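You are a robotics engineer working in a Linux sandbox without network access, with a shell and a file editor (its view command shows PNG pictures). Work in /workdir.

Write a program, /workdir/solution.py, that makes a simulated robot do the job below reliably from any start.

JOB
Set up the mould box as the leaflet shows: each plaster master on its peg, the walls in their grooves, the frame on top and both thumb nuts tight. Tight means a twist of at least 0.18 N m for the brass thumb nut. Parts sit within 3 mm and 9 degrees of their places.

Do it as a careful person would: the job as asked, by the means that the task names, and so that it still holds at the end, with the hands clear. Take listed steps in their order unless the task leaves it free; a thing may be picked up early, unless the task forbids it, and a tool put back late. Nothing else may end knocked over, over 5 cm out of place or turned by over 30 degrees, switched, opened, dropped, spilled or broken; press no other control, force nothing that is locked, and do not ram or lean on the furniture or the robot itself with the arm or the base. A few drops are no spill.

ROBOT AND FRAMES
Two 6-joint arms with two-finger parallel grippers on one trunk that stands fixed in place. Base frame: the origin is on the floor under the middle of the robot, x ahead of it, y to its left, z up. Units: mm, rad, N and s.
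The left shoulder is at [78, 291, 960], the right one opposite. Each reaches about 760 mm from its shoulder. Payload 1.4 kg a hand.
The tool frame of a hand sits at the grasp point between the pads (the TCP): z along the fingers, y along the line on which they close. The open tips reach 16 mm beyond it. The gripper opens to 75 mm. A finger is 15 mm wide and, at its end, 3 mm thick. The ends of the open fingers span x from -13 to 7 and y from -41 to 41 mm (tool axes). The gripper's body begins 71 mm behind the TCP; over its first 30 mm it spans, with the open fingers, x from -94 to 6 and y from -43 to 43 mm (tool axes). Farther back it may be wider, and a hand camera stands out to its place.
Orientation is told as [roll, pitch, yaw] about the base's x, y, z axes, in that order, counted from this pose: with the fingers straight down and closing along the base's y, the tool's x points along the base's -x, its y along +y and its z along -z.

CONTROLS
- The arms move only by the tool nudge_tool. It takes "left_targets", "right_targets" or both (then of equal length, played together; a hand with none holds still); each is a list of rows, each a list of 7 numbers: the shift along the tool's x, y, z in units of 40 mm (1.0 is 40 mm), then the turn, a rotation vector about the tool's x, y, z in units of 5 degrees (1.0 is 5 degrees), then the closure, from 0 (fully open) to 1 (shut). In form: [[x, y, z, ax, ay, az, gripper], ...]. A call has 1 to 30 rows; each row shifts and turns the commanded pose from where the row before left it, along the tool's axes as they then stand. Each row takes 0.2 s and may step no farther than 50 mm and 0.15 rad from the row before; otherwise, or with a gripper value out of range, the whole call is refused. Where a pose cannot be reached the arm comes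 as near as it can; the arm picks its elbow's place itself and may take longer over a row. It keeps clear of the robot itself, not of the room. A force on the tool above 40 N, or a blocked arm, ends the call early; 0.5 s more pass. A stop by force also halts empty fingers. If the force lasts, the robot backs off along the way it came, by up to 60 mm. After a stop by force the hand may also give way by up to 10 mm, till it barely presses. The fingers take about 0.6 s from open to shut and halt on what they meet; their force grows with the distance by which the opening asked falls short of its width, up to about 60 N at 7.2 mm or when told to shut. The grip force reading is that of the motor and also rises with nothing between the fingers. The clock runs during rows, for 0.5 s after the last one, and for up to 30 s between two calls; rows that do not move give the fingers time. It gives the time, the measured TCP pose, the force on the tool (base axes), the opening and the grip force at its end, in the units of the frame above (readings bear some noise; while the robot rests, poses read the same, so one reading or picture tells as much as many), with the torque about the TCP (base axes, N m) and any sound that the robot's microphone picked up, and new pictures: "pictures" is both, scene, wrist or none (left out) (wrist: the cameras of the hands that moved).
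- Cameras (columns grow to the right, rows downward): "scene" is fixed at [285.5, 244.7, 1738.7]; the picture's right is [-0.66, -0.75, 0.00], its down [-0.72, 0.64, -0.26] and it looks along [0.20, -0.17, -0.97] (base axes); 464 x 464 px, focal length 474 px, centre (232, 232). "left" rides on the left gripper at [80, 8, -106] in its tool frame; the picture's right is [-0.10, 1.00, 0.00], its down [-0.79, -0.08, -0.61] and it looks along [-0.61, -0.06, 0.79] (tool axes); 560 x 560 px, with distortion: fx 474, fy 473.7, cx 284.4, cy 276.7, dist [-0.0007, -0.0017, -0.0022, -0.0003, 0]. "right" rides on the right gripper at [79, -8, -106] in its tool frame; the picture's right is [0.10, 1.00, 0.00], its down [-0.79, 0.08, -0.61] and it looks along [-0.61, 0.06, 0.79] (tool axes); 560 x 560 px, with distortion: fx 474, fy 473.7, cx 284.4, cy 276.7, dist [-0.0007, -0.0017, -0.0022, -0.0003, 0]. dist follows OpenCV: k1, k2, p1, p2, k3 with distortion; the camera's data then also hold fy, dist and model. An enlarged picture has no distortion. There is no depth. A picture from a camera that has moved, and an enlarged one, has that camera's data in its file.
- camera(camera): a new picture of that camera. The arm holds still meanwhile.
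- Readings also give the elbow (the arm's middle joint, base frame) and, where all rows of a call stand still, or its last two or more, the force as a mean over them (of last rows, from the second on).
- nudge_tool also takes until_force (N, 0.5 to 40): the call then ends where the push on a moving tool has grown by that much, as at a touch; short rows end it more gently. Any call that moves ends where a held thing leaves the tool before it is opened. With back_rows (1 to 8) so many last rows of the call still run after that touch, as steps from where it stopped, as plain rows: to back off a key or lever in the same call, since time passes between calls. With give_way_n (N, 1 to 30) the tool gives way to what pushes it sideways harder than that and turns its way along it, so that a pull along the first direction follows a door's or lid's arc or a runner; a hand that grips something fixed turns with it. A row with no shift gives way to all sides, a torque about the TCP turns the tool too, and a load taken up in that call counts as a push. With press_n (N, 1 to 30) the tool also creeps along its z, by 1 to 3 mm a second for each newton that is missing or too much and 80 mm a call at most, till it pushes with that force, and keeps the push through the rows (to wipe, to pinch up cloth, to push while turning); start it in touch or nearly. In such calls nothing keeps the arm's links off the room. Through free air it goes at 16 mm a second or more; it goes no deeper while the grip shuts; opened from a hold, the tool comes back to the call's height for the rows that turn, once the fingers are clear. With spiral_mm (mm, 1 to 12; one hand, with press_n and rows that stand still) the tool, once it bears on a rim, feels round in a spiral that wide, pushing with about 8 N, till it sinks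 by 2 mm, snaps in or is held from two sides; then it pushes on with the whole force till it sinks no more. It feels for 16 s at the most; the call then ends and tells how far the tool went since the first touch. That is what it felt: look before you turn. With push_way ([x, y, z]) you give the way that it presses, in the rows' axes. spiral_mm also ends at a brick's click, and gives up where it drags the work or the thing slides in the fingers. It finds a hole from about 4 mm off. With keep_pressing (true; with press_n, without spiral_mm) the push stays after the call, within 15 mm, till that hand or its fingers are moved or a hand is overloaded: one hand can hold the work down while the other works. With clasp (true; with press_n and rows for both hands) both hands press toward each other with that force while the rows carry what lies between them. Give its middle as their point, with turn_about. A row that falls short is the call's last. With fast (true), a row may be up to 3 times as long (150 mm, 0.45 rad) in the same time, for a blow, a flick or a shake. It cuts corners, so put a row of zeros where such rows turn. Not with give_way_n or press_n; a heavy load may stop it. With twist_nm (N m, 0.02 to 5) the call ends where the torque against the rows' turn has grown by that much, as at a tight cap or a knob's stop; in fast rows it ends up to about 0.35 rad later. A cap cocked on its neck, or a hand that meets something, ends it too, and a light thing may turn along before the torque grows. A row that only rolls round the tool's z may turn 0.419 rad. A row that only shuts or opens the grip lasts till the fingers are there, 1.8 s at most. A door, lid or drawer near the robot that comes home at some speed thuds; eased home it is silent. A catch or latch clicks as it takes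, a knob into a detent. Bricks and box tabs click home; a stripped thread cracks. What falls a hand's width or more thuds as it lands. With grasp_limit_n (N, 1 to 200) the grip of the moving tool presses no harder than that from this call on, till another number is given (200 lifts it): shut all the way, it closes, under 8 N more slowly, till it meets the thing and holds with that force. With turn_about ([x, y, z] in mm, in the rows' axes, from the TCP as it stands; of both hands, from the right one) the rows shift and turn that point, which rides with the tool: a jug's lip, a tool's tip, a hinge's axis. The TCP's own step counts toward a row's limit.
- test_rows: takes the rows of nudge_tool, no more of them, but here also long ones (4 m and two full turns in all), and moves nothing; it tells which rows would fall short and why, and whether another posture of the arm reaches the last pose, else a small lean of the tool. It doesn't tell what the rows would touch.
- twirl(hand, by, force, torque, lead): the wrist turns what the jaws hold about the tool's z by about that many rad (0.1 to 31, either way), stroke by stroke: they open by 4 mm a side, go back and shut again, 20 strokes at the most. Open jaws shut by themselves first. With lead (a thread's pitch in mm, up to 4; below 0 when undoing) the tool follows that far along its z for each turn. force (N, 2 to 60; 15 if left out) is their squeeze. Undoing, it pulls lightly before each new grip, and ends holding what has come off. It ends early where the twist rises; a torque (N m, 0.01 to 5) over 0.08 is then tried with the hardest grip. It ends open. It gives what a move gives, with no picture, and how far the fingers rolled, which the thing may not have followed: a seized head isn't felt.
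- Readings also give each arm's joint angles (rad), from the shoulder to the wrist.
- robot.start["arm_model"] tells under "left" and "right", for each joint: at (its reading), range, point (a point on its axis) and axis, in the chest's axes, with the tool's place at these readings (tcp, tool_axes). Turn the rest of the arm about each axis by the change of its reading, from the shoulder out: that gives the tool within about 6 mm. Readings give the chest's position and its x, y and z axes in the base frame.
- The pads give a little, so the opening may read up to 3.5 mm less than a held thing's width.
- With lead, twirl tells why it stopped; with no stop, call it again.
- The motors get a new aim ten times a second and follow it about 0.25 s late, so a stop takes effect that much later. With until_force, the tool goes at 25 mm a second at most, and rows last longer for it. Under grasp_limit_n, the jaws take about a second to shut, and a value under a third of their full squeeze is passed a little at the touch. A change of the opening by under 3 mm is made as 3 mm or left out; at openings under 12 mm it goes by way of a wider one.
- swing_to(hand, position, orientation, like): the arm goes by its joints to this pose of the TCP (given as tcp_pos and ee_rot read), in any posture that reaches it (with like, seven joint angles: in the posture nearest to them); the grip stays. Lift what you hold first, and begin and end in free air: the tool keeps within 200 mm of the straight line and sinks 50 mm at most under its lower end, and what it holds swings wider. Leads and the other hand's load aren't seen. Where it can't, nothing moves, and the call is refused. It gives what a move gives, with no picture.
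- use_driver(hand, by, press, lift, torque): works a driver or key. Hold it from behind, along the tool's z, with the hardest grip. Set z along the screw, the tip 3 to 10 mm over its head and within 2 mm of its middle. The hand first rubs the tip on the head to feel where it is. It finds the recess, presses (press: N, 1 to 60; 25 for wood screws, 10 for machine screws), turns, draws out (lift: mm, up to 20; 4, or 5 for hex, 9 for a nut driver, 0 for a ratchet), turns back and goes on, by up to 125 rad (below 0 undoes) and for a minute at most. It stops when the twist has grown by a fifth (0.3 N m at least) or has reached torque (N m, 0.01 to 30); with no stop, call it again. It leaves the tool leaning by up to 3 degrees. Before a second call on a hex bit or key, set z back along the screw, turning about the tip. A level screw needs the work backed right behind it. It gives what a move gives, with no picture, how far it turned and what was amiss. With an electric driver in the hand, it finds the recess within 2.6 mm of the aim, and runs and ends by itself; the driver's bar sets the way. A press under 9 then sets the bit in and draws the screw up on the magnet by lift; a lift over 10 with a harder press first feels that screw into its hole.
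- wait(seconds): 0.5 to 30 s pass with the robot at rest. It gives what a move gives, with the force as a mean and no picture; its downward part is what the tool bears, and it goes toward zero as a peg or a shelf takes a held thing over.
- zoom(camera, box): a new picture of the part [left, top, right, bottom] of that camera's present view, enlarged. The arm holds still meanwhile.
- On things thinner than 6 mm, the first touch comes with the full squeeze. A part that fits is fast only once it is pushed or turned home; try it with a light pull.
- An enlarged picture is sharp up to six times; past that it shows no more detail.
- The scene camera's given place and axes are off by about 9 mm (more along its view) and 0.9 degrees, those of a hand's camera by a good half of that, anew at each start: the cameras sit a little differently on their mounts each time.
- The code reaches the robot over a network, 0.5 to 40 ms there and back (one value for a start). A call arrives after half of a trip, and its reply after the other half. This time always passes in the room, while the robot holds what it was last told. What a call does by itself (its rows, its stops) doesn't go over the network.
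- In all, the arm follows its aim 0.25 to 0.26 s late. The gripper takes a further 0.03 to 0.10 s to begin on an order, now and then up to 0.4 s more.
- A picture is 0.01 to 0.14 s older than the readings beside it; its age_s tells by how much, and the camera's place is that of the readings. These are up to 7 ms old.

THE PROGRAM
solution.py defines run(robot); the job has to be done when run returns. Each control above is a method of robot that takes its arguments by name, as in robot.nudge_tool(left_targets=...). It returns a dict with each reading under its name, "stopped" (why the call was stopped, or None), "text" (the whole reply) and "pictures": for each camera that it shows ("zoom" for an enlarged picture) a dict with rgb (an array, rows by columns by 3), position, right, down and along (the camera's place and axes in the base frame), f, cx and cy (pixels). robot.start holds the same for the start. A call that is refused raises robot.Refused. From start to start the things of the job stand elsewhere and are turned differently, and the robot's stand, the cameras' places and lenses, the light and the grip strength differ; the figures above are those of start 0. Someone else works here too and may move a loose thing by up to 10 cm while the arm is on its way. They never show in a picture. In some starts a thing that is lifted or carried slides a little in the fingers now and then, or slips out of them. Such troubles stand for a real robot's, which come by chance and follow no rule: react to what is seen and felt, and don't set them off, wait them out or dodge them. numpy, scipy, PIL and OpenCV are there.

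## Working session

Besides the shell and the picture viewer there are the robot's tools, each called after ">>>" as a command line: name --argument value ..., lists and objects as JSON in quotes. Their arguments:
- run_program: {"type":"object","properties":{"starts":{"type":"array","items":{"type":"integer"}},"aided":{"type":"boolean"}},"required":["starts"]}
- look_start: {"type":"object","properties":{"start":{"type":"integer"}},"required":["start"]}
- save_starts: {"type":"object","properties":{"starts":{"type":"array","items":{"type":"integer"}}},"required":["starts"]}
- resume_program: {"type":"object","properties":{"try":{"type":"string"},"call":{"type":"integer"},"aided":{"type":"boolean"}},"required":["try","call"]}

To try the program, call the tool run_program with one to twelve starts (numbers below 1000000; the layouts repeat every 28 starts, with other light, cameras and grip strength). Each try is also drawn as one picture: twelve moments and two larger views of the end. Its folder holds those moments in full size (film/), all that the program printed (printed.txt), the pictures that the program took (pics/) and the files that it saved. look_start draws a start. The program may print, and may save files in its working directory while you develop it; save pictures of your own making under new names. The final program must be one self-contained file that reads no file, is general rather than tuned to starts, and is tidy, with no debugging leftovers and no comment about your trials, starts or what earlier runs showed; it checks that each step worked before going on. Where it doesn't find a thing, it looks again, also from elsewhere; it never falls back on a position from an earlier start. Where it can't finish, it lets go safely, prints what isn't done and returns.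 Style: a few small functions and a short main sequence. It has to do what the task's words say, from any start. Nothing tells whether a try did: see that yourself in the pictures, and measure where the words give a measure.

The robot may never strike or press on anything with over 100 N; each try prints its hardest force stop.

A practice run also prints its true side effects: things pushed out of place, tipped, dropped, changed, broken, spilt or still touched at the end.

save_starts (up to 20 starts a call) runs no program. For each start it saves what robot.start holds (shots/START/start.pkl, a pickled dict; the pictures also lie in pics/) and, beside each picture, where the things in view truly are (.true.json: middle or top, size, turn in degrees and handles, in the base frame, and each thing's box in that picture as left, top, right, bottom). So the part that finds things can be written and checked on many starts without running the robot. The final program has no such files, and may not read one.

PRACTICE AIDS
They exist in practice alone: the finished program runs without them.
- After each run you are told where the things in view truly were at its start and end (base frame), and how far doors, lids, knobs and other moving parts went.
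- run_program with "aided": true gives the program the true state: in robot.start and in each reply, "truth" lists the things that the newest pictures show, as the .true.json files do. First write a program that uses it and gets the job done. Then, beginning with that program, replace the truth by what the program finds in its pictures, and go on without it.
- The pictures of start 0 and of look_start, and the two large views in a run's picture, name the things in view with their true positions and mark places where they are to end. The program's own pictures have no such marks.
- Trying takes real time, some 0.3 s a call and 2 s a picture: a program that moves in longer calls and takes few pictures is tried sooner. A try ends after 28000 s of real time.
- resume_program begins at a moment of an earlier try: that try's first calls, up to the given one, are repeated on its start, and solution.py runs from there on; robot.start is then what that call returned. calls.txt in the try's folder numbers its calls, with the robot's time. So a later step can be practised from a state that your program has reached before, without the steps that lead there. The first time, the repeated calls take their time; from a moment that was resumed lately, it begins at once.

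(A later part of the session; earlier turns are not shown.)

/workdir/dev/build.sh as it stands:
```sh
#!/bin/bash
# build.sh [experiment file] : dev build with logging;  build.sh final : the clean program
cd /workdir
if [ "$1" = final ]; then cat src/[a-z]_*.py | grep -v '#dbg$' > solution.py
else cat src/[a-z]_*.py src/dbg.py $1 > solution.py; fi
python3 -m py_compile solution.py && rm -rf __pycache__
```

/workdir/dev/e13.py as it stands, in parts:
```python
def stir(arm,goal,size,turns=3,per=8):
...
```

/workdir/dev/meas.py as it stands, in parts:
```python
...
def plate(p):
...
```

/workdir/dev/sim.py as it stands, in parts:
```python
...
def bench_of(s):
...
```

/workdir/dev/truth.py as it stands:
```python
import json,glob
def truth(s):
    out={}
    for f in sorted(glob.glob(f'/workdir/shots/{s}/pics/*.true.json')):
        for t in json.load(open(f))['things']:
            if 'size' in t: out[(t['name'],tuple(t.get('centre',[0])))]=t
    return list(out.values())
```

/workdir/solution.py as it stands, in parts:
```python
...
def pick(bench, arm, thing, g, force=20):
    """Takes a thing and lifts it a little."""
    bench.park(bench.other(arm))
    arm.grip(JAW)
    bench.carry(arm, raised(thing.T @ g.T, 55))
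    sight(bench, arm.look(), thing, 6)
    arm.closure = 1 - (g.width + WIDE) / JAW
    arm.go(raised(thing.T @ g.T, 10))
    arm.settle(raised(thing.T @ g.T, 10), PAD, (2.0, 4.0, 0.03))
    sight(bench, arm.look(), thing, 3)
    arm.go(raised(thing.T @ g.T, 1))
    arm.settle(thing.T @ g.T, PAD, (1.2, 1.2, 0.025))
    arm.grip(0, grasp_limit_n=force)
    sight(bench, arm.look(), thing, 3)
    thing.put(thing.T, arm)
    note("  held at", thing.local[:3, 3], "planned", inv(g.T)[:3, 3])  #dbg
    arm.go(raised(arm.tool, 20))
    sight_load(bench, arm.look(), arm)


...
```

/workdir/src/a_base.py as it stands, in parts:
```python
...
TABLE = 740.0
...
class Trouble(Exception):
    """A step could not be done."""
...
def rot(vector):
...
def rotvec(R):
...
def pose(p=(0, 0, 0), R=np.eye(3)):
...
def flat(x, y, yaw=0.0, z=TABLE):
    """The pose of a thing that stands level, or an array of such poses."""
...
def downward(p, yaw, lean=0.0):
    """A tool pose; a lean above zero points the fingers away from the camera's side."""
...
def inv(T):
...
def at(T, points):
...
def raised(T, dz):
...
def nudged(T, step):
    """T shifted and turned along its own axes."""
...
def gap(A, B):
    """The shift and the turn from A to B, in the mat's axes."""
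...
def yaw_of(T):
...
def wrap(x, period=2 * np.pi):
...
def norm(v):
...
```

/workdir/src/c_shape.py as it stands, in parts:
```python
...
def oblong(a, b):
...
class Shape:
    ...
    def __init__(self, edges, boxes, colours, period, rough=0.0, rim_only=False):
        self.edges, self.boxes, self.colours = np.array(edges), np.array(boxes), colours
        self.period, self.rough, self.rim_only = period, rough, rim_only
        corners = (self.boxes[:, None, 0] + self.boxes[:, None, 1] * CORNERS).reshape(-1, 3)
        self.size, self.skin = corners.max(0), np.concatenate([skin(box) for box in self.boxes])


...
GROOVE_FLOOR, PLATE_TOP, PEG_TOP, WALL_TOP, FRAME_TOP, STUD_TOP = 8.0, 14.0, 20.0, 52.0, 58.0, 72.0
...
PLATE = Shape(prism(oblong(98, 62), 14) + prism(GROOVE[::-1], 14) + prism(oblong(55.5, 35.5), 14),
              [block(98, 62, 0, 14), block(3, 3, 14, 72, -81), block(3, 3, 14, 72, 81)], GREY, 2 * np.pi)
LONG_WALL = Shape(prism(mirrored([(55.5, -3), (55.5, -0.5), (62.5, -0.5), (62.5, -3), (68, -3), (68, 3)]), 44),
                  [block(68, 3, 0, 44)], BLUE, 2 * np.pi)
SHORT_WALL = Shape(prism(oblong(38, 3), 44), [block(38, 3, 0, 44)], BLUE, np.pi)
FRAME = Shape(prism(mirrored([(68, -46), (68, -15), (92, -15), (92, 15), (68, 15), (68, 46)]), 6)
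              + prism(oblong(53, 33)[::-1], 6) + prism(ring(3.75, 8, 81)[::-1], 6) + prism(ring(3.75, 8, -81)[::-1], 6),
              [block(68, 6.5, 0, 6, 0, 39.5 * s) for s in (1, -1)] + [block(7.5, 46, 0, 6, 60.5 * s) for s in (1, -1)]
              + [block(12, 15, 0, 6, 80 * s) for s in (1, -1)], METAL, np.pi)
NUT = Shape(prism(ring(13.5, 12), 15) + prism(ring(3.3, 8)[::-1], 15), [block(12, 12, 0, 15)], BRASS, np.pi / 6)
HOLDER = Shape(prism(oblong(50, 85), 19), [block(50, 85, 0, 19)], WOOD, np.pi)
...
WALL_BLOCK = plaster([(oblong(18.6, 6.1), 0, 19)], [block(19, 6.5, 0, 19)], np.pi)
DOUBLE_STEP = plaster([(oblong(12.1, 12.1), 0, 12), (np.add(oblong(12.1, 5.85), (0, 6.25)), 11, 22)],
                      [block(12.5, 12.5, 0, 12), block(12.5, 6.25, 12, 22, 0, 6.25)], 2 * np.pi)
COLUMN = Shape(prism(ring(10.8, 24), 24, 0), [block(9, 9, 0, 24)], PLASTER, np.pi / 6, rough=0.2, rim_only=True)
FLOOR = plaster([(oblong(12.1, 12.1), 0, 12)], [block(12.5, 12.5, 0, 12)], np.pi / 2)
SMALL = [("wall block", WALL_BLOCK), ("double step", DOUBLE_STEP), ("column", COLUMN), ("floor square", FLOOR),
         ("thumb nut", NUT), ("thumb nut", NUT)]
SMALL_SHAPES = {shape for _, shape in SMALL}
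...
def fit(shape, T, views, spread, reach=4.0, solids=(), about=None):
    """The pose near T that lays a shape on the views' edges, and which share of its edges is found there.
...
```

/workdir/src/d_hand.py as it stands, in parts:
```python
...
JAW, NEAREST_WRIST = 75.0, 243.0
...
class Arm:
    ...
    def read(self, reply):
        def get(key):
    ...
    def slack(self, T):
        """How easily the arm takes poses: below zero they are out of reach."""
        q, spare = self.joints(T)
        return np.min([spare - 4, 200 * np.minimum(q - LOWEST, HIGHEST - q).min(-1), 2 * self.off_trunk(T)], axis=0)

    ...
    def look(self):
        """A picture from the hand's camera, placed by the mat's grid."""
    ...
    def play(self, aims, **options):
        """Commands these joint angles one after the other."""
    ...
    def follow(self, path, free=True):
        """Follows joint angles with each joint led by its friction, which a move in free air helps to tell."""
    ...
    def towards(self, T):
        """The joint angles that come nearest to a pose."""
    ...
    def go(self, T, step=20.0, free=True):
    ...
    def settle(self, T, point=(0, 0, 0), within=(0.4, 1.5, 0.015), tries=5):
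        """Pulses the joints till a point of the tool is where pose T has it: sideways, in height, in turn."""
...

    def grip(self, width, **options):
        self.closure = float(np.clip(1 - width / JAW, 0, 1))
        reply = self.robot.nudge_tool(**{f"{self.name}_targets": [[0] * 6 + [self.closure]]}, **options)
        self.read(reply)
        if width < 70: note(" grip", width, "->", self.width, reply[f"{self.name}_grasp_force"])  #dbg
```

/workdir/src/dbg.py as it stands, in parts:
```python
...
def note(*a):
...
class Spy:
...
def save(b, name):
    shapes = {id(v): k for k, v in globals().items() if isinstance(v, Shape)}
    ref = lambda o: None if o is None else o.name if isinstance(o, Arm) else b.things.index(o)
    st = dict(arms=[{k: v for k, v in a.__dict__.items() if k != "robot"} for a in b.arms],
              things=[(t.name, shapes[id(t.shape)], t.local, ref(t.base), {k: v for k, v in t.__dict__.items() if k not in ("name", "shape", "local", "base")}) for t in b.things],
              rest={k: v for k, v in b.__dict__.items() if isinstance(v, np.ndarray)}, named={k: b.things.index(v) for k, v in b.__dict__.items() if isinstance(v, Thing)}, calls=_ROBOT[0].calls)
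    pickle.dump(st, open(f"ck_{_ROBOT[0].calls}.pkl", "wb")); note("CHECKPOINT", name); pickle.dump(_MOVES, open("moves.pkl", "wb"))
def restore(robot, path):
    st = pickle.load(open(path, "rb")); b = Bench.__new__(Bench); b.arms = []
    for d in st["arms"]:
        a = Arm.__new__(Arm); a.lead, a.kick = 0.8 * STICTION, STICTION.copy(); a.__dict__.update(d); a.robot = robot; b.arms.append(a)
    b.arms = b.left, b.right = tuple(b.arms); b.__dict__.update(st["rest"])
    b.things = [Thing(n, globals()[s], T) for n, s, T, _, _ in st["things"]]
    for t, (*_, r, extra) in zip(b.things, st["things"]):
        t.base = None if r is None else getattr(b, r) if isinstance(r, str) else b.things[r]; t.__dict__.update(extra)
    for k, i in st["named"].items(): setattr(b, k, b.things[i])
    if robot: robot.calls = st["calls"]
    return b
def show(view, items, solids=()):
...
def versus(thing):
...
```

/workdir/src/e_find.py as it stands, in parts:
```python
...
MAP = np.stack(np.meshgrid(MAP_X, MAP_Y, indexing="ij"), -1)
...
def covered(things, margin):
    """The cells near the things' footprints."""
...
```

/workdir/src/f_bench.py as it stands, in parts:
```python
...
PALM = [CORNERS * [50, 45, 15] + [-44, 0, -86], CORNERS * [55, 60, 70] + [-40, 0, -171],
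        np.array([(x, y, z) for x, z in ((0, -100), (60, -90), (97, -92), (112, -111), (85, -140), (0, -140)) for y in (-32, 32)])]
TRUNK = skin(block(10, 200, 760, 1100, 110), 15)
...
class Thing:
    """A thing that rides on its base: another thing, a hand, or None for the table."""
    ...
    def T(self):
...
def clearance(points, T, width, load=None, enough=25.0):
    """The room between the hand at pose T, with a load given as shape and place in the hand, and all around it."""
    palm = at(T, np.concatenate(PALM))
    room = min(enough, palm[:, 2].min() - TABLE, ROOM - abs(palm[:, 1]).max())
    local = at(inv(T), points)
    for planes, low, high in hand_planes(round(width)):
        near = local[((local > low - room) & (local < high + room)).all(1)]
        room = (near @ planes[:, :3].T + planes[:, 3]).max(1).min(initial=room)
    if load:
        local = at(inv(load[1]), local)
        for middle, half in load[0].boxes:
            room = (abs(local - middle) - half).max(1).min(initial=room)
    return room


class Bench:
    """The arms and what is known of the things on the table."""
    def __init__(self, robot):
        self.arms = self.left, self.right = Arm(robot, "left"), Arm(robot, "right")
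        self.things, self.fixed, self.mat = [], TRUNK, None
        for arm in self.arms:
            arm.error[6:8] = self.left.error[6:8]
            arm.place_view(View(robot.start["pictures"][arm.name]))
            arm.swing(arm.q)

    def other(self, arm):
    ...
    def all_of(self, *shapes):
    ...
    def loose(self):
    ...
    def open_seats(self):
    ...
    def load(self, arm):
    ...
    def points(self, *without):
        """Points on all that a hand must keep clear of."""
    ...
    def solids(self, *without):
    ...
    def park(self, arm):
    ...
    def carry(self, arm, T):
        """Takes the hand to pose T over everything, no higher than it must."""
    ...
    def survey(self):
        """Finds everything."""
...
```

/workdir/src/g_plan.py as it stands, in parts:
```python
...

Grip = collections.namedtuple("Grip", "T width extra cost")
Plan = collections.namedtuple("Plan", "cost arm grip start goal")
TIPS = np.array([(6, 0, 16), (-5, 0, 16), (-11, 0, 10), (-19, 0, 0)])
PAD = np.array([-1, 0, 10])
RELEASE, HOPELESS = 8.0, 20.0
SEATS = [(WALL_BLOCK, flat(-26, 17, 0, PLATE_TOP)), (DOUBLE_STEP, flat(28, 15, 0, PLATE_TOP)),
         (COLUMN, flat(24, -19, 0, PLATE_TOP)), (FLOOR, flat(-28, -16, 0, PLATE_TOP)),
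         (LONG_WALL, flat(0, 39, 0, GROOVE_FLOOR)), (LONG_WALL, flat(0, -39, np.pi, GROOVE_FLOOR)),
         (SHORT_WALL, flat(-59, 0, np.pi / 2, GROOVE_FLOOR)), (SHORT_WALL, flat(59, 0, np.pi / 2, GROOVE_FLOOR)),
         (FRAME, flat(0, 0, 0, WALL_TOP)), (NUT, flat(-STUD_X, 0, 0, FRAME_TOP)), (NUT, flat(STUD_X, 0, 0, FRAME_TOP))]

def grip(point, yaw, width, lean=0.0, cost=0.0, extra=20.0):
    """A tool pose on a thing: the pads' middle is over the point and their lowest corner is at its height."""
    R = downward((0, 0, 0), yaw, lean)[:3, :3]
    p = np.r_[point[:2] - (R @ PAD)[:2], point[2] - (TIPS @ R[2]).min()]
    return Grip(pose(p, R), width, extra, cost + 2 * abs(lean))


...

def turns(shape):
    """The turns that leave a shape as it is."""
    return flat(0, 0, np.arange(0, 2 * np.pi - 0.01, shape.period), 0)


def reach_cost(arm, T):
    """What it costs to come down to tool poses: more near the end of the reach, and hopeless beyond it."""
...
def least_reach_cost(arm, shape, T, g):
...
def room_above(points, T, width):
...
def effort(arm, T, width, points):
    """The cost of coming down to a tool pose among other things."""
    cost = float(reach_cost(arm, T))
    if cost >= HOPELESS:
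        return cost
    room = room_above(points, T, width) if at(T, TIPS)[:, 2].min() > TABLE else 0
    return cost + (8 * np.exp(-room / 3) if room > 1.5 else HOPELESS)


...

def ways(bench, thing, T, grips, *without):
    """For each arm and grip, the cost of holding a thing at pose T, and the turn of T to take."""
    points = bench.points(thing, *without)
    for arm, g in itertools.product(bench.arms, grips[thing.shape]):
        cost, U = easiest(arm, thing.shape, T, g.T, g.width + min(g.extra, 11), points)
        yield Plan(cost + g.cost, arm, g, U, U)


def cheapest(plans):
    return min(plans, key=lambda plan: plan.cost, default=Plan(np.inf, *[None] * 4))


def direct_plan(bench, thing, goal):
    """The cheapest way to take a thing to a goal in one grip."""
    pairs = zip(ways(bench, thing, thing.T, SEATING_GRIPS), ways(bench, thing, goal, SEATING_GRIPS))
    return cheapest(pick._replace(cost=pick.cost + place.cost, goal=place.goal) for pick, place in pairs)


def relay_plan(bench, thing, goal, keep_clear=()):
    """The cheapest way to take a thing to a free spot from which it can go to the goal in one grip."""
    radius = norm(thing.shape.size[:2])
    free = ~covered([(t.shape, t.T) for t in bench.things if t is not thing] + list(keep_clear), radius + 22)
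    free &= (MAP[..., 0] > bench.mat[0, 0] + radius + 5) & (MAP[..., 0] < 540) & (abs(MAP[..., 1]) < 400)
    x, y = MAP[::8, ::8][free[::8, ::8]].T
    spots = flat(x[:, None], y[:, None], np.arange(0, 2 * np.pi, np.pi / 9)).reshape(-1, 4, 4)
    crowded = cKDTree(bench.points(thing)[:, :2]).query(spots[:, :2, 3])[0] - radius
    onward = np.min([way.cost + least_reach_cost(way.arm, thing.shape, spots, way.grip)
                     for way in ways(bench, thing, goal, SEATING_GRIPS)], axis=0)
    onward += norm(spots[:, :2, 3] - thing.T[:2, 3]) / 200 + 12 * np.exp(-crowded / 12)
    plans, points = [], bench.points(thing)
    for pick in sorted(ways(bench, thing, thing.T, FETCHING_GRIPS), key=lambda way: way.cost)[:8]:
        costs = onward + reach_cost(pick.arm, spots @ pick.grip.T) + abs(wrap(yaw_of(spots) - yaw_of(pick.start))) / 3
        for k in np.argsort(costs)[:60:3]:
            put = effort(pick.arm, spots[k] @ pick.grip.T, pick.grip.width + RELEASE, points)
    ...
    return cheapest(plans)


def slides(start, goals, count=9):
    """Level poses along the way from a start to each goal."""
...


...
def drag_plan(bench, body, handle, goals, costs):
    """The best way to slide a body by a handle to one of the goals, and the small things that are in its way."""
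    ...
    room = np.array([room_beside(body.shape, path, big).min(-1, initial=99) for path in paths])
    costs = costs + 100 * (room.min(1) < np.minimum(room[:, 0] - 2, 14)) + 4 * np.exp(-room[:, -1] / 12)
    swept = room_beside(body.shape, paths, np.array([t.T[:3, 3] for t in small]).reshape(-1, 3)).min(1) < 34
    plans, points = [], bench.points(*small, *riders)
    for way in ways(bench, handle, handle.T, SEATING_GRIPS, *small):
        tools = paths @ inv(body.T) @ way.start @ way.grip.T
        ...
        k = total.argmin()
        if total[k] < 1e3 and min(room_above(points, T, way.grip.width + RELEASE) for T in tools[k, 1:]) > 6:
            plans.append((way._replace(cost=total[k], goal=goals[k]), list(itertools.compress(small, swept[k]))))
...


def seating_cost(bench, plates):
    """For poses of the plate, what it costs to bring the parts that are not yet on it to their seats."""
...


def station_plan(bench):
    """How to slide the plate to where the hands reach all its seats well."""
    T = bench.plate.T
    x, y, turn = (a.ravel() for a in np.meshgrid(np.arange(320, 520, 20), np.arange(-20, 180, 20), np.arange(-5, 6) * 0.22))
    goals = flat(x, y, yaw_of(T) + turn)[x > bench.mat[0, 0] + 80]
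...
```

```bash
cd /workdir && cat > dev/t3.py <<'EOF'
exec(open('/workdir/dev/sim.py').read())
for s,sh,sides,z in ((2,DOUBLE_STEP,[(k*np.pi/2,25) for k in range(4)],4),(6,WALL_BLOCK,[(0,13),(np.pi/2,38)],9),(13,COLUMN,[(0,21)],13),(22,NUT,[(0,26)],7),(2,WALL_BLOCK,[(0,13),(np.pi/2,38)],9)):
    b=bench_of(s);t=max(b.all_of(sh),key=lambda t:t.T[0,3]);P=b.points(t);print('L',s,t.name,t.T[:2,3],np.degrees(yaw_of(t.T)))
    for skew in (0,.25,.5):
        row=[]
        for lean in (.72,.8,.87,.94,1.0):
            sl,U,w=max(((a.slack(U),U,w) for a in b.arms for y,w in sides for k in (1,-1) for u in turns(sh) for U in [t.T@u@grip((0,0,z),y+k*skew,w,lean).T]),key=lambda o:o[0])
            row.append('l%g s%.0f r%.0f/%.0f'%(lean,sl,room_above(P,U,w+11),at(U,np.concatenate(PALM))[:,2].min()-TABLE))
        print('  skew',skew,' | '.join(row))
        if sh in (COLUMN,NUT): break
EOF
python3 dev/t3.py
```

```text
L 2 double step [711.7 377.3] -51.0
  skew 0 l0.72 s-25 r-11/25 | l0.8 s-12 r-16/14 | l0.87 s1 r-17/4 | l0.94 s12 r-17/-7 | l1 s21 r-18/-17
  skew 0.25 l0.72 s-12 r-11/25 | l0.8 s7 r-16/14 | l0.87 s20 r-19/4 | l0.94 s32 r-21/-7 | l1 s41 r-24/-17
  skew 0.5 l0.72 s-3 r-11/25 | l0.8 s14 r-17/14 | l0.87 s28 r-20/4 | l0.94 s41 r-21/-7 | l1 s51 r-25/-17
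L 6 wall block [724.7 265.3] 149.0
  skew 0 l0.72 s-28 r-17/30 | l0.8 s-13 r-19/19 | l0.87 s-0 r-21/9 | l0.94 s11 r-21/-2 | l1 s21 r-21/-12
  skew 0.25 l0.72 s-17 r-17/30 | l0.8 s-0 r-23/19 | l0.87 s13 r-25/9 | l0.94 s26 r-25/-2 | l1 s36 r-25/-12
  skew 0.5 l0.72 s-14 r-14/30 | l0.8 s3 r-21/19 | l0.87 s17 r-24/9 | l0.94 s30 r-25/-2 | l1 s40 r-24/-12
L 13 column [691.7  14.3] -129.0
  skew 0 l0.72 s-46 r12/34 | l0.8 s-29 r3/23 | l0.87 s-15 r-7/13 | l0.94 s-2 r-17/2 | l1 s9 r-18/-8
L 22 thumb nut [669.7 147.3] -164.0
  skew 0 l0.72 s20 r6/28 | l0.8 s38 r3/17 | l0.87 s51 r-7/7 | l0.94 s64 r-17/-4 | l1 s74 r-22/-14
L 2 wall block [670.7 141.3] 45.0
  skew 0 l0.72 s0 r12/30 | l0.8 s15 r9/19 | l0.87 s28 r4/9 | l0.94 s39 r-2/-2 | l1 s48 r-12/-12
  skew 0.25 l0.72 s13 r-3/30 | l0.8 s30 r-3/19 | l0.87 s43 r-5/9 | l0.94 s56 r-15/-2 | l1 s66 r-20/-12
  skew 0.5 l0.72 s18 r-20/30 | l0.8 s35 r-22/19 | l0.87 s49 r-24/9 | l0.94 s62 r-24/-2 | l1 s72 r-25/-12
```

```bash
cd /workdir && python3 - <<'EOF'
def sub(path,old,new):
    s=open(path).read();assert old in s,(path,old);open(path,'w').write(s.replace(old,new))
s=open('src/g_plan.py').read()
a=s.index('def grip(');b=s.index('def turns(')
s=s[:a]+'''def grip(point, yaw, width, lean=0.0, cost=0.0, extra=20.0, skew=0.0, short=0.0):
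    """A tool pose on a thing: the pads' middle is over the point and their lowest corner is at its height.

    To reach farther the pads may stop short of the point, or come askew and turn the thing as they shut.
    """
    R = downward((0, 0, 0), 0, lean)[:3, :3]
    held = flat(*point[:2], yaw, point[2]) @ pose((-short - R[0] @ PAD, 0, -(TIPS @ R[2]).min()), R)
    return Grip(flat(0, 0, skew, 0) @ held, held, width, extra, cost + 2 * abs(lean) + 6 * abs(skew) + short / 3)


def small_grips(sides, low, high, fetching):
    grips = [grip((0, 0, low), yaw, width, lean, cost) for yaw, width, cost in sides
             for lean in ([0, -0.25, 0.25, 0.45, 0.62, 0.72] if fetching else [0])]
    return grips + [grip((0, 0, high), yaw, width, lean, cost + 1, 30, skew, short) for yaw, width, cost in sides * fetching
                    for lean in (0.62, 0.72, 0.8, 0.87, 0.91, 0.95) for skew in (0, -0.25, 0.25) for short in (0, 2)]


def all_grips(fetching):
    """For each shape, its grips apart from those that its symmetry gives."""
    quarter, both = np.pi / 2, (0, np.pi)
    return {WALL_BLOCK: small_grips([(0, 13, 0), (quarter, 38, 0.5)], 4, 9, fetching),
            DOUBLE_STEP: small_grips([(k * quarter, 25, 0.3 * (1 - k % 2)) for k in range(4)], 3, 4, fetching),
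            COLUMN: small_grips([(0, 21, 0)], 6, 14, fetching),
            FLOOR: small_grips([(0, 25, 0)], 3, 4, fetching),
            NUT: small_grips([(0, 26, 0)], 5, 7, fetching),
            LONG_WALL: [grip((5, 0, 20), np.pi, 6), grip((-5, 0, 20), 0, 6)],
            SHORT_WALL: [grip((0, 0, 28), 0, 6)],
            FRAME: [grip((0, 39.5, z), yaw, 13, 0, 2 * (z > 0)) for yaw in both for z in (-5, 1)]
            + [grip((72.5, 0, -4), quarter + yaw, 39, lean, 4) for yaw in both for lean in (0.3, 0.45, 0.6)],
            PLATE: [grip((x, 52.25 * s, 9.5), yaw, 19.5, 0, abs(x) / 50, 4.5) for x in (-45, 0, 45) for s in (1, -1) for yaw in both]
            + [grip((80.25 * s, 0, 9.5), quarter + yaw, 35.5, 0, 1, 4.5) for s in (1, -1) for yaw in both]}


SEATING_GRIPS, FETCHING_GRIPS = all_grips(False), all_grips(True)


'''+s[b:]
s=s.replace('"T width extra cost"','"T held width extra cost"').replace('RELEASE, HOPELESS = 8.0, 20.0','RELEASE, HOPELESS = 6.0, 20.0')
s=s.replace('def ways(bench, thing, T, grips, *without):','def ways(bench, thing, T, grips, extra=12.0, without=()):').replace('min(g.extra, 11)','min(g.extra, extra)')
s=s.replace('ways(bench, thing, goal, SEATING_GRIPS)','ways(bench, thing, goal, SEATING_GRIPS, RELEASE)').replace('SEATING_GRIPS, *small)','SEATING_GRIPS, without=small)')
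a=s.index('def relay_plan');b=s.index('def slides(')
s=s[:a]+'''def relay_plan(bench, thing, goal, keep_clear=(), picks=None):
    """The cheapest way to take a thing to a free spot from which it can go to the goal in one grip."""
    radius, points = norm(thing.shape.size[:2]), bench.points(thing)
    free = ~covered([(t.shape, t.T) for t in bench.things if t is not thing] + list(keep_clear), radius + 18)
    free &= (MAP[..., 0] > bench.mat[0, 0] + radius + 5) & (MAP[..., 0] < 540) & (abs(MAP[..., 1]) < 400)
    x, y = MAP[::8, ::8][free[::8, ::8]].T
    spots = flat(x[:, None], y[:, None], np.arange(0, 2 * np.pi, np.pi / 9)).reshape(-1, 4, 4)
    crowded = cKDTree(points[:, :2]).query(spots[:, :2, 3])[0] - radius
    onward = np.min([way.cost + least_reach_cost(way.arm, thing.shape, spots, way.grip)
                     for way in ways(bench, thing, goal, SEATING_GRIPS, RELEASE)], axis=0)
    onward += norm(spots[:, :2, 3] - thing.T[:2, 3]) / 200 + 12 * np.exp(-crowded / 12)
    plans = []
    for pick in picks or sorted(ways(bench, thing, thing.T, FETCHING_GRIPS), key=lambda way: way.cost)[:6]:
        tools = spots @ pick.grip.held
        costs = onward + reach_cost(pick.arm, tools) + abs(wrap(yaw_of(spots) - yaw_of(pick.start))) / 3
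        for k in np.argsort(costs)[:400:10]:
            put = effort(pick.arm, tools[k], pick.grip.width + RELEASE, points)
            if max(put, pick.cost) < HOPELESS:
                plans.append(pick._replace(cost=pick.cost + costs[k] + put, goal=spots[k]))
    return cheapest(plans)


'''+s[b:]
s=s.replace("room = room_above(points, T, width) if at(T, TIPS)[:, 2].min() > TABLE else 0","room = room_above(points, T, width) if at(T, TIPS)[:, 2].min() > TABLE else 0")
s=s.replace("if total[k] < 1e3 and","if total[k] < 1e3 and room[k].min() > min(room[k, 0] - 2, 8) and").replace("costs = costs + 100 * (room","costs = costs + 500 * (room")
s+='''

def holder_plan(bench, distance):
    """How to slide the holder along its length by about a distance, by the nearest short wall in it."""
    holder, shifts = bench.holder, distance * np.linspace(0.5, 1, 11)
    handle = min((t for t in bench.all_of(SHORT_WALL) if t.base is holder), key=lambda t: t.local[1, 3])
    return drag_plan(bench, holder, handle, holder.T @ flat(0, shifts, 0, 0), abs(shifts - distance) / 2)
'''
s=s.replace('Plan = collections.namedtuple("Plan", "cost arm grip start goal")','Plan = collections.namedtuple("Plan", "cost thing arm grip start goal")').replace("yield Plan(cost + g.cost, arm, g, U, U)","yield Plan(cost + g.cost, thing, arm, g, U, U)").replace("[None] * 4","[None] * 5")
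open('src/g_plan.py','w').write(s)
sub('src/d_hand.py','spare - 4,','spare - 1,')
sub('src/f_bench.py','palm[:, 2].min() - TABLE,','palm[:, 2].min() - TABLE + 2,')
EOF
cat > dev/t2.py <<'EOF'
exec(open('/workdir/dev/sim.py').read())
def d(T): return '(%d,%d,%d)'%(*T[:2,3],np.degrees(yaw_of(T)))
def lean(g): return round(float(np.arccos(-g.T[2,2])),2)
def nm(t): return ''.join(w[0] for w in t.name.split())
def relay(b,t,goal,keep=()):
    p=relay_plan(b,t,goal,keep)
    if not p.arm: out.append('NORELAY '+nm(t));return False
    out.append('%s>%s%s%s'%(nm(t),p.arm.name[0],' l%g'%lean(p.grip) if lean(p.grip)>.7 else '',' c%.0f'%p.cost if p.cost>8 else ''));t.put(p.goal);return True
def drag(b,body,p,sw,G):
    if not p.arm: out.append('NODRAG');return False
    if sw:
        keep=[(body.shape,T) for T in slides(body.T,p.goal)]
        t=min(sw,key=lambda t:t.T[0,3]);return relay(b,t,G@next(s for sh,s in b.open_seats() if sh is t.shape),keep)
    out.append('DRAG %s %s%s c%.0f'%(nm(body),p.arm.name[0],d(p.goal) if body is b.plate else '%.0f'%norm(gap(body.T,p.goal)[:3]),p.cost));body.put(p.goal);return True
for s in map(int,sys.argv[1:]):
    t0=time.time();b=bench_of(s);out=[]
    for _ in range(8):
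        now=seating_cost(b,b.plate.T)
        if now<4: break
        p,sw=station_plan(b)
        if p.cost>now-2: out.append('stay %.0f vs %.0f'%(now,p.cost));break
        if not drag(b,b.plate,p,sw,p.goal): break
    home=b.holder.T
    for sh,seat in SEATS:
        for _ in range(5):
            p=cheapest(direct_plan(b,t,b.plate.T@seat) for t in b.loose() if t.shape is sh);t=p.thing
            if p.cost<(9 if sh is LONG_WALL else 20 if sh not in SMALL_SHAPES else 10): break
            if sh in SMALL_SHAPES and relay(b,t,b.plate.T@seat): continue
            far=norm(b.holder.T[:2,3]-(48,315))-395
            if far<15 or not drag(b,b.holder,*holder_plan(b,-far),b.plate.T): break
        if p.cost>6 : out.append('%s:%s%.0f%s'%(nm(t),p.arm.name[0].upper(),p.cost,' LEAN%g'%lean(p.grip) if lean(p.grip) else ''))
        t.put(p.goal,b.plate);t.seat=seat
    print(s,'%.0fs'%(time.time()-t0),'; '.join(out),flush=True)
EOF
export OMP_NUM_THREADS=1; (python3 dev/t2.py $(seq 0 13) > /tmp/a.txt 2>&1 &  python3 dev/t2.py $(seq 14 27) > /tmp/b.txt 2>&1; wait); cat /tmp/a.txt /tmp/b.txt | cut -c1-260
```

```text
0 23s tn>l; DRAG p l(340,80,0) c1; ds>l; tn>r
1 6s DRAG p l(420,120,113) c3; fs>r; lw:L27
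2 50s fs>l; c>l; tn>l; DRAG p l(400,120,-53) c3; wb>l l0.87 c8; NORELAY ds; tn>l; NORELAY ds; c>l; NORELAY ds; DRAG h l83 c1; ds>l l0.8 c14
3 1s 
4 11s tn>l; DRAG p l(360,100,-26) c1
5 3s DRAG p l(340,60,127) c1
6 28s tn>l; DRAG p l(400,60,-41) c4; NORELAY wb; ds>l; NORELAY wb; DRAG h l126 c0; wb>l l0.87 c10; ds>l; f:R13 LEAN0.45
7 21s tn>l; c>r; DRAG p l(400,60,-38) c4; DRAG h l150 c0
8 27s ds>l; tn>l; c>l; DRAG p l(400,40,74) c7; DRAG h l97 c0; sw:L6
9 7s DRAG p l(340,0,-133) c3; wb>l; DRAG h l91 c0
10 8s DRAG p l(340,60,-146) c1; fs>r
11 20s tn>l; DRAG p l(400,120,-58) c2; wb>l; ds>l; fs>l l0.72; f:R14 LEAN0.6
12 17s c>l; DRAG p l(400,40,-34) c3; wb>r; DRAG h l122 c0
13 11s DRAG p l(340,60,-101) c1; c>l l0.95 c15; fs>l; DRAG h l85 c0
14 16s tn>r; wb>r; DRAG p l(360,60,-110) c4; DRAG h l157 c1
15 25s fs>l; tn>r; wb>l; DRAG p l(340,20,-154) c3; c>l
16 23s c>r; wb>l; tn>l; DRAG p l(380,100,-56) c3
17 18s c>l; ds>r; DRAG p l(340,20,101) c2; ds>r; lw:L30
18 17s ds>r; c>l; DRAG p r(340,0,89) c3; DRAG h l75 c0
19 17s tn>r; wb>l; DRAG p l(340,0,34) c3
20 5s DRAG p l(400,100,139) c2; wb>l; wb:L6
21 7s DRAG p l(320,120,-160) c1; ds>l
22 26s fs>l; wb>l; tn>l; DRAG p l(400,120,-56) c3; DRAG h l73 c0; f:R15 LEAN0.6; tn>l l0.72
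23 18s c>l; ds>l; DRAG p l(340,0,29) c3; DRAG h l71 c0
24 17s tn>r; DRAG p l(360,100,-2) c2; c>r; fs>r
25 33s ds>l; DRAG p l(400,100,-64) c4; ds>l; c>l l0.72; fs>l l0.8 c9; DRAG h l70 c0; DRAG h l21 c0; lw:L39; tn>r
26 11s c>l; DRAG p l(320,120,165) c2
27 47s c>l; fs>r; tn>l; wb>l; DRAG p l(360,60,37) c6; ds>l; f:R12 LEAN0.3; tn>r
```

```bash
cd /workdir && python3 - <<'EOF'
def sub(path,old,new):
    s=open(path).read();assert old in s,(path,old);open(path,'w').write(s.replace(old,new))
s=open('src/g_plan.py').read()
a=s.index('def seating_cost');b=s.index('def station_plan')
s=s[:a]+'''def holder_too_far(bench):
    """By how much the holder stands farther off than is handy."""
    return max(min(norm(bench.holder.T[:2, 3] - (50, 300 * arm.side)) for arm in bench.arms) - 395, 0)


def handy_holder(bench):
    return bench.holder.T @ flat(0, -holder_too_far(bench), 0, 0)


def seating_cost(bench, plates):
    """For poses of the plate, what it costs to bring the parts that are not yet on it to their seats."""
    total = 0
    for shape, seat in bench.open_seats():
        thing = next(t for t in bench.loose() if t.shape is shape)
        start = handy_holder(bench) @ thing.local if thing.base is bench.holder else thing.T
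        relay = 3 if shape in SMALL_SHAPES else np.inf
        total += np.min([min(least_reach_cost(arm, shape, start, g), relay) + least_reach_cost(arm, shape, plates @ seat, g) + g.cost
                         for arm in bench.arms for g in SEATING_GRIPS[shape]], axis=0)
    return total


'''+s[b:]
s=s.replace("free = ~covered([(t.shape, t.T) for t in bench.things if t is not thing] + list(keep_clear), radius + 18)","taken = [(t.shape, t.T) for t in bench.things if t is not thing] + [(HOLDER, handy_holder(bench)), *keep_clear]\n    free = ~covered(taken, radius + 18)")
s=s.replace("np.arange(-5, 6) * 0.22","np.arange(-6, 7) * 0.22")
open('src/g_plan.py','w').write(s)
sub('src/d_hand.py','''    def grip(self, width, **options):''','''    def stir(self, T, size):
        """Presses toward a pose while the wrist feels round in a spiral."""
        q = self.towards(T)
        q += np.sign(q - self.towards(raised(T, 10))) * self.lead * [0, 1, 1, 0, 0, 0]
        angle = np.arange(1, 25) * np.pi / 4
        spiral = np.c_[np.zeros((24, 3)), 0.7 * np.cos(angle), np.sin(angle), 0.5 * np.sin(1.5 * angle)]
        self.play([*(q + size * np.minimum(0.4 + angle / 20, 1)[:, None] * spiral), q])

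    def grip(self, width, **options):''')
sub('src/f_bench.py','''        self.things, self.fixed, self.mat = [], TRUNK, None''','''        self.things, self.fixed, self.pulled = [], TRUNK, np.zeros(1)''')
EOF
cat > src/h_skills.py <<'EOF'


# ---------------------------------------------------------------- seeing from near by

STANDING = (5, 5, 0, 0, 0, 0.1)
IN_HAND = (1.0, 0.3, 1.5, 0.008, 0.03, 0.015)
SLID = (5, 0.3, 6, 0.008, 0.2, 0.015)


def levelled(T, z):
    return flat(*T[:2, 3], yaw_of(T), z)


def sight(bench, view, thing, reach, spread=STANDING):
    """Corrects a thing's pose by a view; tells whether it shows there."""
    about = thing.base.T @ pose(PAD) if thing.base in bench.arms else None
    T, score = fit(thing.shape, thing.T, [view], spread, reach, bench.solids(thing), about)
    note(" load" if about is not None else " sight", thing.name, gap(thing.T, T)[:3], np.degrees(gap(thing.T, T)[3:]), "s", score, versus(Thing(thing.name, thing.shape, T)))  #dbg
    show(view, [(thing.shape, T)], bench.solids(thing))  #dbg
    if score > thing.shape.least:
        thing.put(T, thing.base)
    return score > thing.shape.least


def expect(holds, otherwise):
    if not holds:
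        raise Trouble(otherwise)


def check_load(bench, arm, view):
    """Makes sure that the hand still holds its load, and finds out how it lies in the fingers."""
    thing = bench.load(arm)
    expect(arm.width > thing.width - 3, f"the {thing.name} slipped out of the fingers")
    if sight(bench, view, thing, 2.5, IN_HAND):
        return
    pad = arm.tool @ pose(PAD)
    guesses = [nudged(pad, [x, 0, z, 0, turn, 0]) @ inv(pad) @ thing.T
               for x in (0, -5, 5) for z in (0, 5, 10) for turn in (0, -0.2, 0.2, -0.4, 0.4)]
    T, score = max((fit(thing.shape, T, [view], SLID, 5, bench.solids(thing), pad) for T in guesses), key=lambda f: f[1])
    note(" SLID", gap(thing.T, T)[:3], np.degrees(gap(thing.T, T)[3:]), "s", score)  #dbg
    if score > thing.shape.least + 0.1:
        thing.put(T, arm)


# ---------------------------------------------------------------- picking and placing

def grasp(bench, plan, force):
    """Shuts the fingers on a thing where it stands."""
    thing, arm, g = plan.thing, plan.arm, plan.grip
    note("GRASP", thing.name, arm.name, "cost", plan.cost, "at", thing.T[:2, 3], "lean", np.arccos(-g.T[2, 2]), "to", plan.goal[:2, 3])  #dbg
    thing.put(plan.start, thing.base)
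    bench.park(bench.other(arm))
    arm.closure = 0.0
    bench.carry(arm, raised(thing.T @ g.T, 55))
    expect(sight(bench, arm.look(), thing, 6), f"the {thing.name} is not where it was")
    points, T = bench.points(thing), thing.T @ g.T
    extra = max(g.extra * np.array([1, 0.8, 0.6]), key=lambda e: min(room_above(points, T, g.width + e), e / 2 + 0.1))
    height = next((h for h in (11, 18, 25) if clearance(points, raised(T, h), g.width + extra) > 7), 32)
    arm.closure = 1 - min(g.width + extra, JAW) / JAW
    arm.go(raised(T, height))
    arm.settle(raised(T, height), PAD, (1.5, 4.0, 0.03), 3)
    if not sight(bench, arm.look(), thing, 3):
        note("  unseen")  #dbg
    arm.settle(raised(thing.T @ g.T, height - 2), PAD, (min(extra / 7, 1.8), 4.0, 0.025), 4)
    arm.go(raised(thing.T @ g.T, 1), 6)
    arm.settle(thing.T @ g.T, PAD, (1.8, 1.3, 0.03), 3)
    miss = inv(arm.tool @ pose(PAD)) @ thing.T @ g.T @ pose(PAD)
    arm.grip(0, grasp_limit_n=force)
    note("  grasp miss", miss[:3, 3], np.degrees(rotvec(miss[:3, :3])), "extra", extra)  #dbg
    expect(abs(arm.width - g.width) < 3.5, f"the fingers missed the {thing.name}")
    thing.width = arm.width
    squared = pose(PAD + miss[:3, 3] * [1, 0, 1], rot(rotvec(miss[:3, :3]) * [0, 1, 0]))
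    return squared @ pose(-PAD) @ inv(g.held)


def pick(bench, plan):
    """Takes a thing and lifts it a little."""
    thing, arm = plan.thing, plan.arm
    thing.local, thing.base = grasp(bench, plan, 25 if thing.shape in SMALL_SHAPES else 45), arm
    arm.go(raised(arm.tool, 24), 12)
    check_load(bench, arm, arm.look())


def let_go(arm, thing, T, base=None, extra=RELEASE):
    """Eases the arm, opens the fingers and lifts them off."""
    thing.put(T, base)
    arm.play([arm.q])
    arm.grip(arm.width + extra + 0.5)
    arm.go(raised(arm.tool, 40), 14)


def put_down(bench, plan):
    """Stands the load on the table."""
    thing, arm = plan.thing, plan.arm
    bench.carry(arm, raised(plan.goal @ inv(thing.local), 22))
    check_load(bench, arm, arm.look())
    arm.go(raised(plan.goal @ inv(thing.local), 8))
    arm.settle(raised(plan.goal @ inv(thing.local), 6), thing.local[:3, 3], (6, 4, 0.03), 2)
    arm.go(raised(levelled(thing.T, TABLE) @ inv(thing.local), -3), 4, False)
    note("  put at height", thing.T[2, 3] - TABLE)  #dbg
    let_go(arm, thing, levelled(thing.T, TABLE), extra=12)


def slide(bench, plan, body):
    """Slides a body over the table."""
    arm = plan.arm
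    grasp(bench, plan, 55)
    held, whole = inv(body.T) @ arm.tool, gap(body.T, plan.goal)
    poses = slides(body.T, plan.goal, int(norm(whole[:3]) / 12 + abs(whole[5]) / 0.1) + 3)
    arm.follow([arm.towards(T @ held) for T in poses[1:]], False)
    note("  slid; miss", gap(arm.tool, plan.goal @ held)[:3], np.degrees(gap(arm.tool, plan.goal @ held)[3:]), "F", arm.push)  #dbg
    let_go(arm, body, levelled(arm.tool @ inv(held), TABLE), extra=min(plan.grip.extra, 12))
    arm.grip(JAW)
    expect(sight(bench, arm.look(), plan.thing, 6), f"the {body.name} did not come along")


# ---------------------------------------------------------------- seating

RIMS = {SHORT_WALL: WALL_TOP, LONG_WALL: PLATE_TOP, FRAME: STUD_TOP, NUT: STUD_TOP}


def off_seat(bench, thing, seat):
    """The shift and the turn of a thing from its seat."""
    return gap(np.eye(4), inv(bench.plate.T @ seat) @ thing.T)


def height_over(bench, thing, seat):
    """How high the highest corner of a thing's foot is over its seat."""
    foot = np.c_[oblong(*thing.shape.size[:2]), np.zeros(4)]
    return at(inv(bench.plate.T @ seat) @ thing.T, foot)[:, 2].max()


def observe(bench, arm, reach=3):
    view = arm.look()
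    check_load(bench, arm, view)
    return sight(bench, view, bench.plate, reach)


def lower_in(bench, arm, seat):
    """Lowers the load past the rim of its seat, stirring where it catches."""
    thing = bench.load(arm)
    rim = RIMS.get(thing.shape, PEG_TOP) - seat[2, 3]

    def goal(height):
        return raised(bench.plate.T @ seat, height) @ inv(thing.local)

    bench.carry(arm, goal(rim + 30))
    expect(observe(bench, arm, 6), "the plate is not where it was")
    for attempt in range(6):
        arm.go(goal(rim + 7))
        observe(bench, arm)
        arm.settle(goal(rim + 3), thing.local[:3, 3], (0.5, 1.3, 0.01), 5)
        note("  before", off_seat(bench, thing, seat)[:3], np.degrees(off_seat(bench, thing, seat)[3:]))  #dbg
        arm.go(goal(rim - 5.5), 3, False)
        note("  landed", off_seat(bench, thing, seat)[:3], np.degrees(off_seat(bench, thing, seat)[3:]), rim - height_over(bench, thing, seat))  #dbg
        if height_over(bench, thing, seat) > rim - 3.5:
            arm.stir(goal(rim - 5.5), 0.035 + 0.005 * attempt)
        observe(bench, arm)
        note("  TRY", attempt, thing.name, off_seat(bench, thing, seat)[:3], np.degrees(off_seat(bench, thing, seat)[3:]), "depth", rim - height_over(bench, thing, seat), "F", arm.push[:3])  #dbg
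        if height_over(bench, thing, seat) < rim - 2.8:
            return goal
    arm.go(goal(rim + 25))
    raise Trouble(f"the {thing.name} would not go in")


def seat_part(bench, plan, seat):
    thing, arm = plan.thing, plan.arm
    turned = inv(bench.plate.T) @ plan.goal
    pick(bench, plan)
    checkpoint(bench, "picked " + thing.name)  #dbg
    goal = lower_in(bench, arm, turned)
    arm.go(goal(-4), 6, False)
    if height_over(bench, thing, turned) > 2.5:
        note("  stuck at", height_over(bench, thing, turned))  #dbg
        arm.stir(goal(-4), 0.03)
    note("  down", off_seat(bench, thing, turned)[:3], np.degrees(off_seat(bench, thing, turned)[3:]), "F", arm.push[:3])  #dbg
    let_go(arm, thing, bench.plate.T @ turned, bench.plate)
    view = arm.look()
    sight(bench, view, bench.plate, 4)
    seen = sight(bench, view, thing, 3, (1.5, 1.5, 1.5, 0.03, 0.03, 0.05))
    note("SEATED", thing.name, seen, off_seat(bench, thing, turned)[:3], np.degrees(off_seat(bench, thing, turned)[3:]))  #dbg
    thing.seat = seat
EOF
cat > src/i_main.py <<'EOF'


# ---------------------------------------------------------------- the job

def relay(bench, plan):
    expect(plan.arm, "a part is out of reach")
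    pick(bench, plan)
    put_down(bench, plan)


def drag(bench, body, planner, plate=None):
    """Takes the small things out of a body's way and slides it."""
    plan, in_the_way = planner()
    for _ in SMALL:
        if in_the_way:
            thing = min(in_the_way, key=lambda t: t.T[0, 3])
            seat = next(seat for shape, seat in bench.open_seats() if shape is thing.shape)
            goal = (plan.goal if body is bench.plate else bench.plate.T) @ seat
            relay(bench, relay_plan(bench, thing, goal, [(body.shape, T) for T in slides(body.T, plan.goal)]))
            plan, in_the_way = planner()
    expect(plan.arm and not in_the_way, f"the {body.name} can't be moved")
    slide(bench, plan, body)


def slide_holder(bench, distance):
    before = bench.holder.T
    drag(bench, bench.holder, lambda: holder_plan(bench, distance))
    bench.pulled -= (inv(before) @ bench.holder.T)[1, 3]


def bring_plate(bench):
    """Slides the plate to where the hands reach it well, unless it stands there."""
    for _ in range(3):
        if seating_cost(bench, bench.plate.T) < station_plan(bench)[0].cost + 2:
            return
        drag(bench, bench.plate, lambda: station_plan(bench))


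def fetch(bench, shape, seat):
    """Brings a part of this shape within reach of one grip from its seat, and returns that plan."""
    parts = [t for t in bench.loose() if t.shape is shape]
    if shape is SHORT_WALL and len(parts) == 1 and parts[0].base is bench.holder and bench.pulled > 15:
        slide_holder(bench, bench.pulled)
    if shape is SHORT_WALL and bench.pulled > 15:
        parts = [max(parts, key=lambda t: t.T[0, 3])]
    for _ in range(3):
        plan = cheapest(direct_plan(bench, t, bench.plate.T @ seat) for t in parts)
        if plan.cost < (HOPELESS if shape is FRAME else 10):
            break
        detour = relay_plan(bench, plan.thing, bench.plate.T @ seat)
        if holder_too_far(bench) > 25 and (plan.thing.base is bench.holder or not detour.arm):
            slide_holder(bench, -holder_too_far(bench))
        elif plan.cost > HOPELESS or shape in SMALL_SHAPES and detour.cost < plan.cost:
            relay(bench, detour)
    plan = cheapest(direct_plan(bench, t, bench.plate.T @ seat) for t in parts)
    expect(plan.cost < HOPELESS, f"the {plan.thing.name} is out of reach")
    return plan
EOF
cat >> src/dbg.py <<'EOF'
def checkpoint(b,name): save(b,name)
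EOF
python3 - <<'EOF'
def sub(path,old,new):
    s=open(path).read();assert old in s,(path,old);open(path,'w').write(s.replace(old,new))
sub('src/c_shape.py','''        self.period, self.rough, self.rim_only = period, rough, rim_only
''','''        self.period, self.rough, self.rim_only, self.least = period, rough, rim_only, 0.35 if rim_only else 0.5
''')
sub('src/dbg.py','b.__dict__.update(st["rest"])','b.pulled = np.zeros(1); b.__dict__.update(st["rest"])')
sub('src/dbg.py','''t.__dict__.update(extra)''','''t.__dict__.update(extra)
        if t.seat is not None: t.seat = next(s for sh, s in SEATS if sh is t.shape and np.allclose(s, t.seat))''')
EOF
sed -i 's/self.pulled = \[\], TRUNK, np.zeros(1)/self.pulled = [], TRUNK, 0.0/' src/f_bench.py
sed -i 's/b.pulled = np.zeros(1)/b.pulled = 0.0/; s/if isinstance(v, np.ndarray)}/if isinstance(v, (np.ndarray, float))}/' src/dbg.py
cat > dev/e14.py <<'EOF'
def run(robot):
    robot=Spy(robot);b=Bench(robot);b.survey();save(b,'survey')
    try:
        bring_plate(b);save(b,'plate')
        for shape,seat in SEATS[:9]:
            seat_part(b,fetch(b,shape,seat),seat);save(b,'seated')
    except Trouble as t: note('TROUBLE',str(t));print(t)
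EOF
dev/build.sh dev/e14.py
```

```text
(no output)
```

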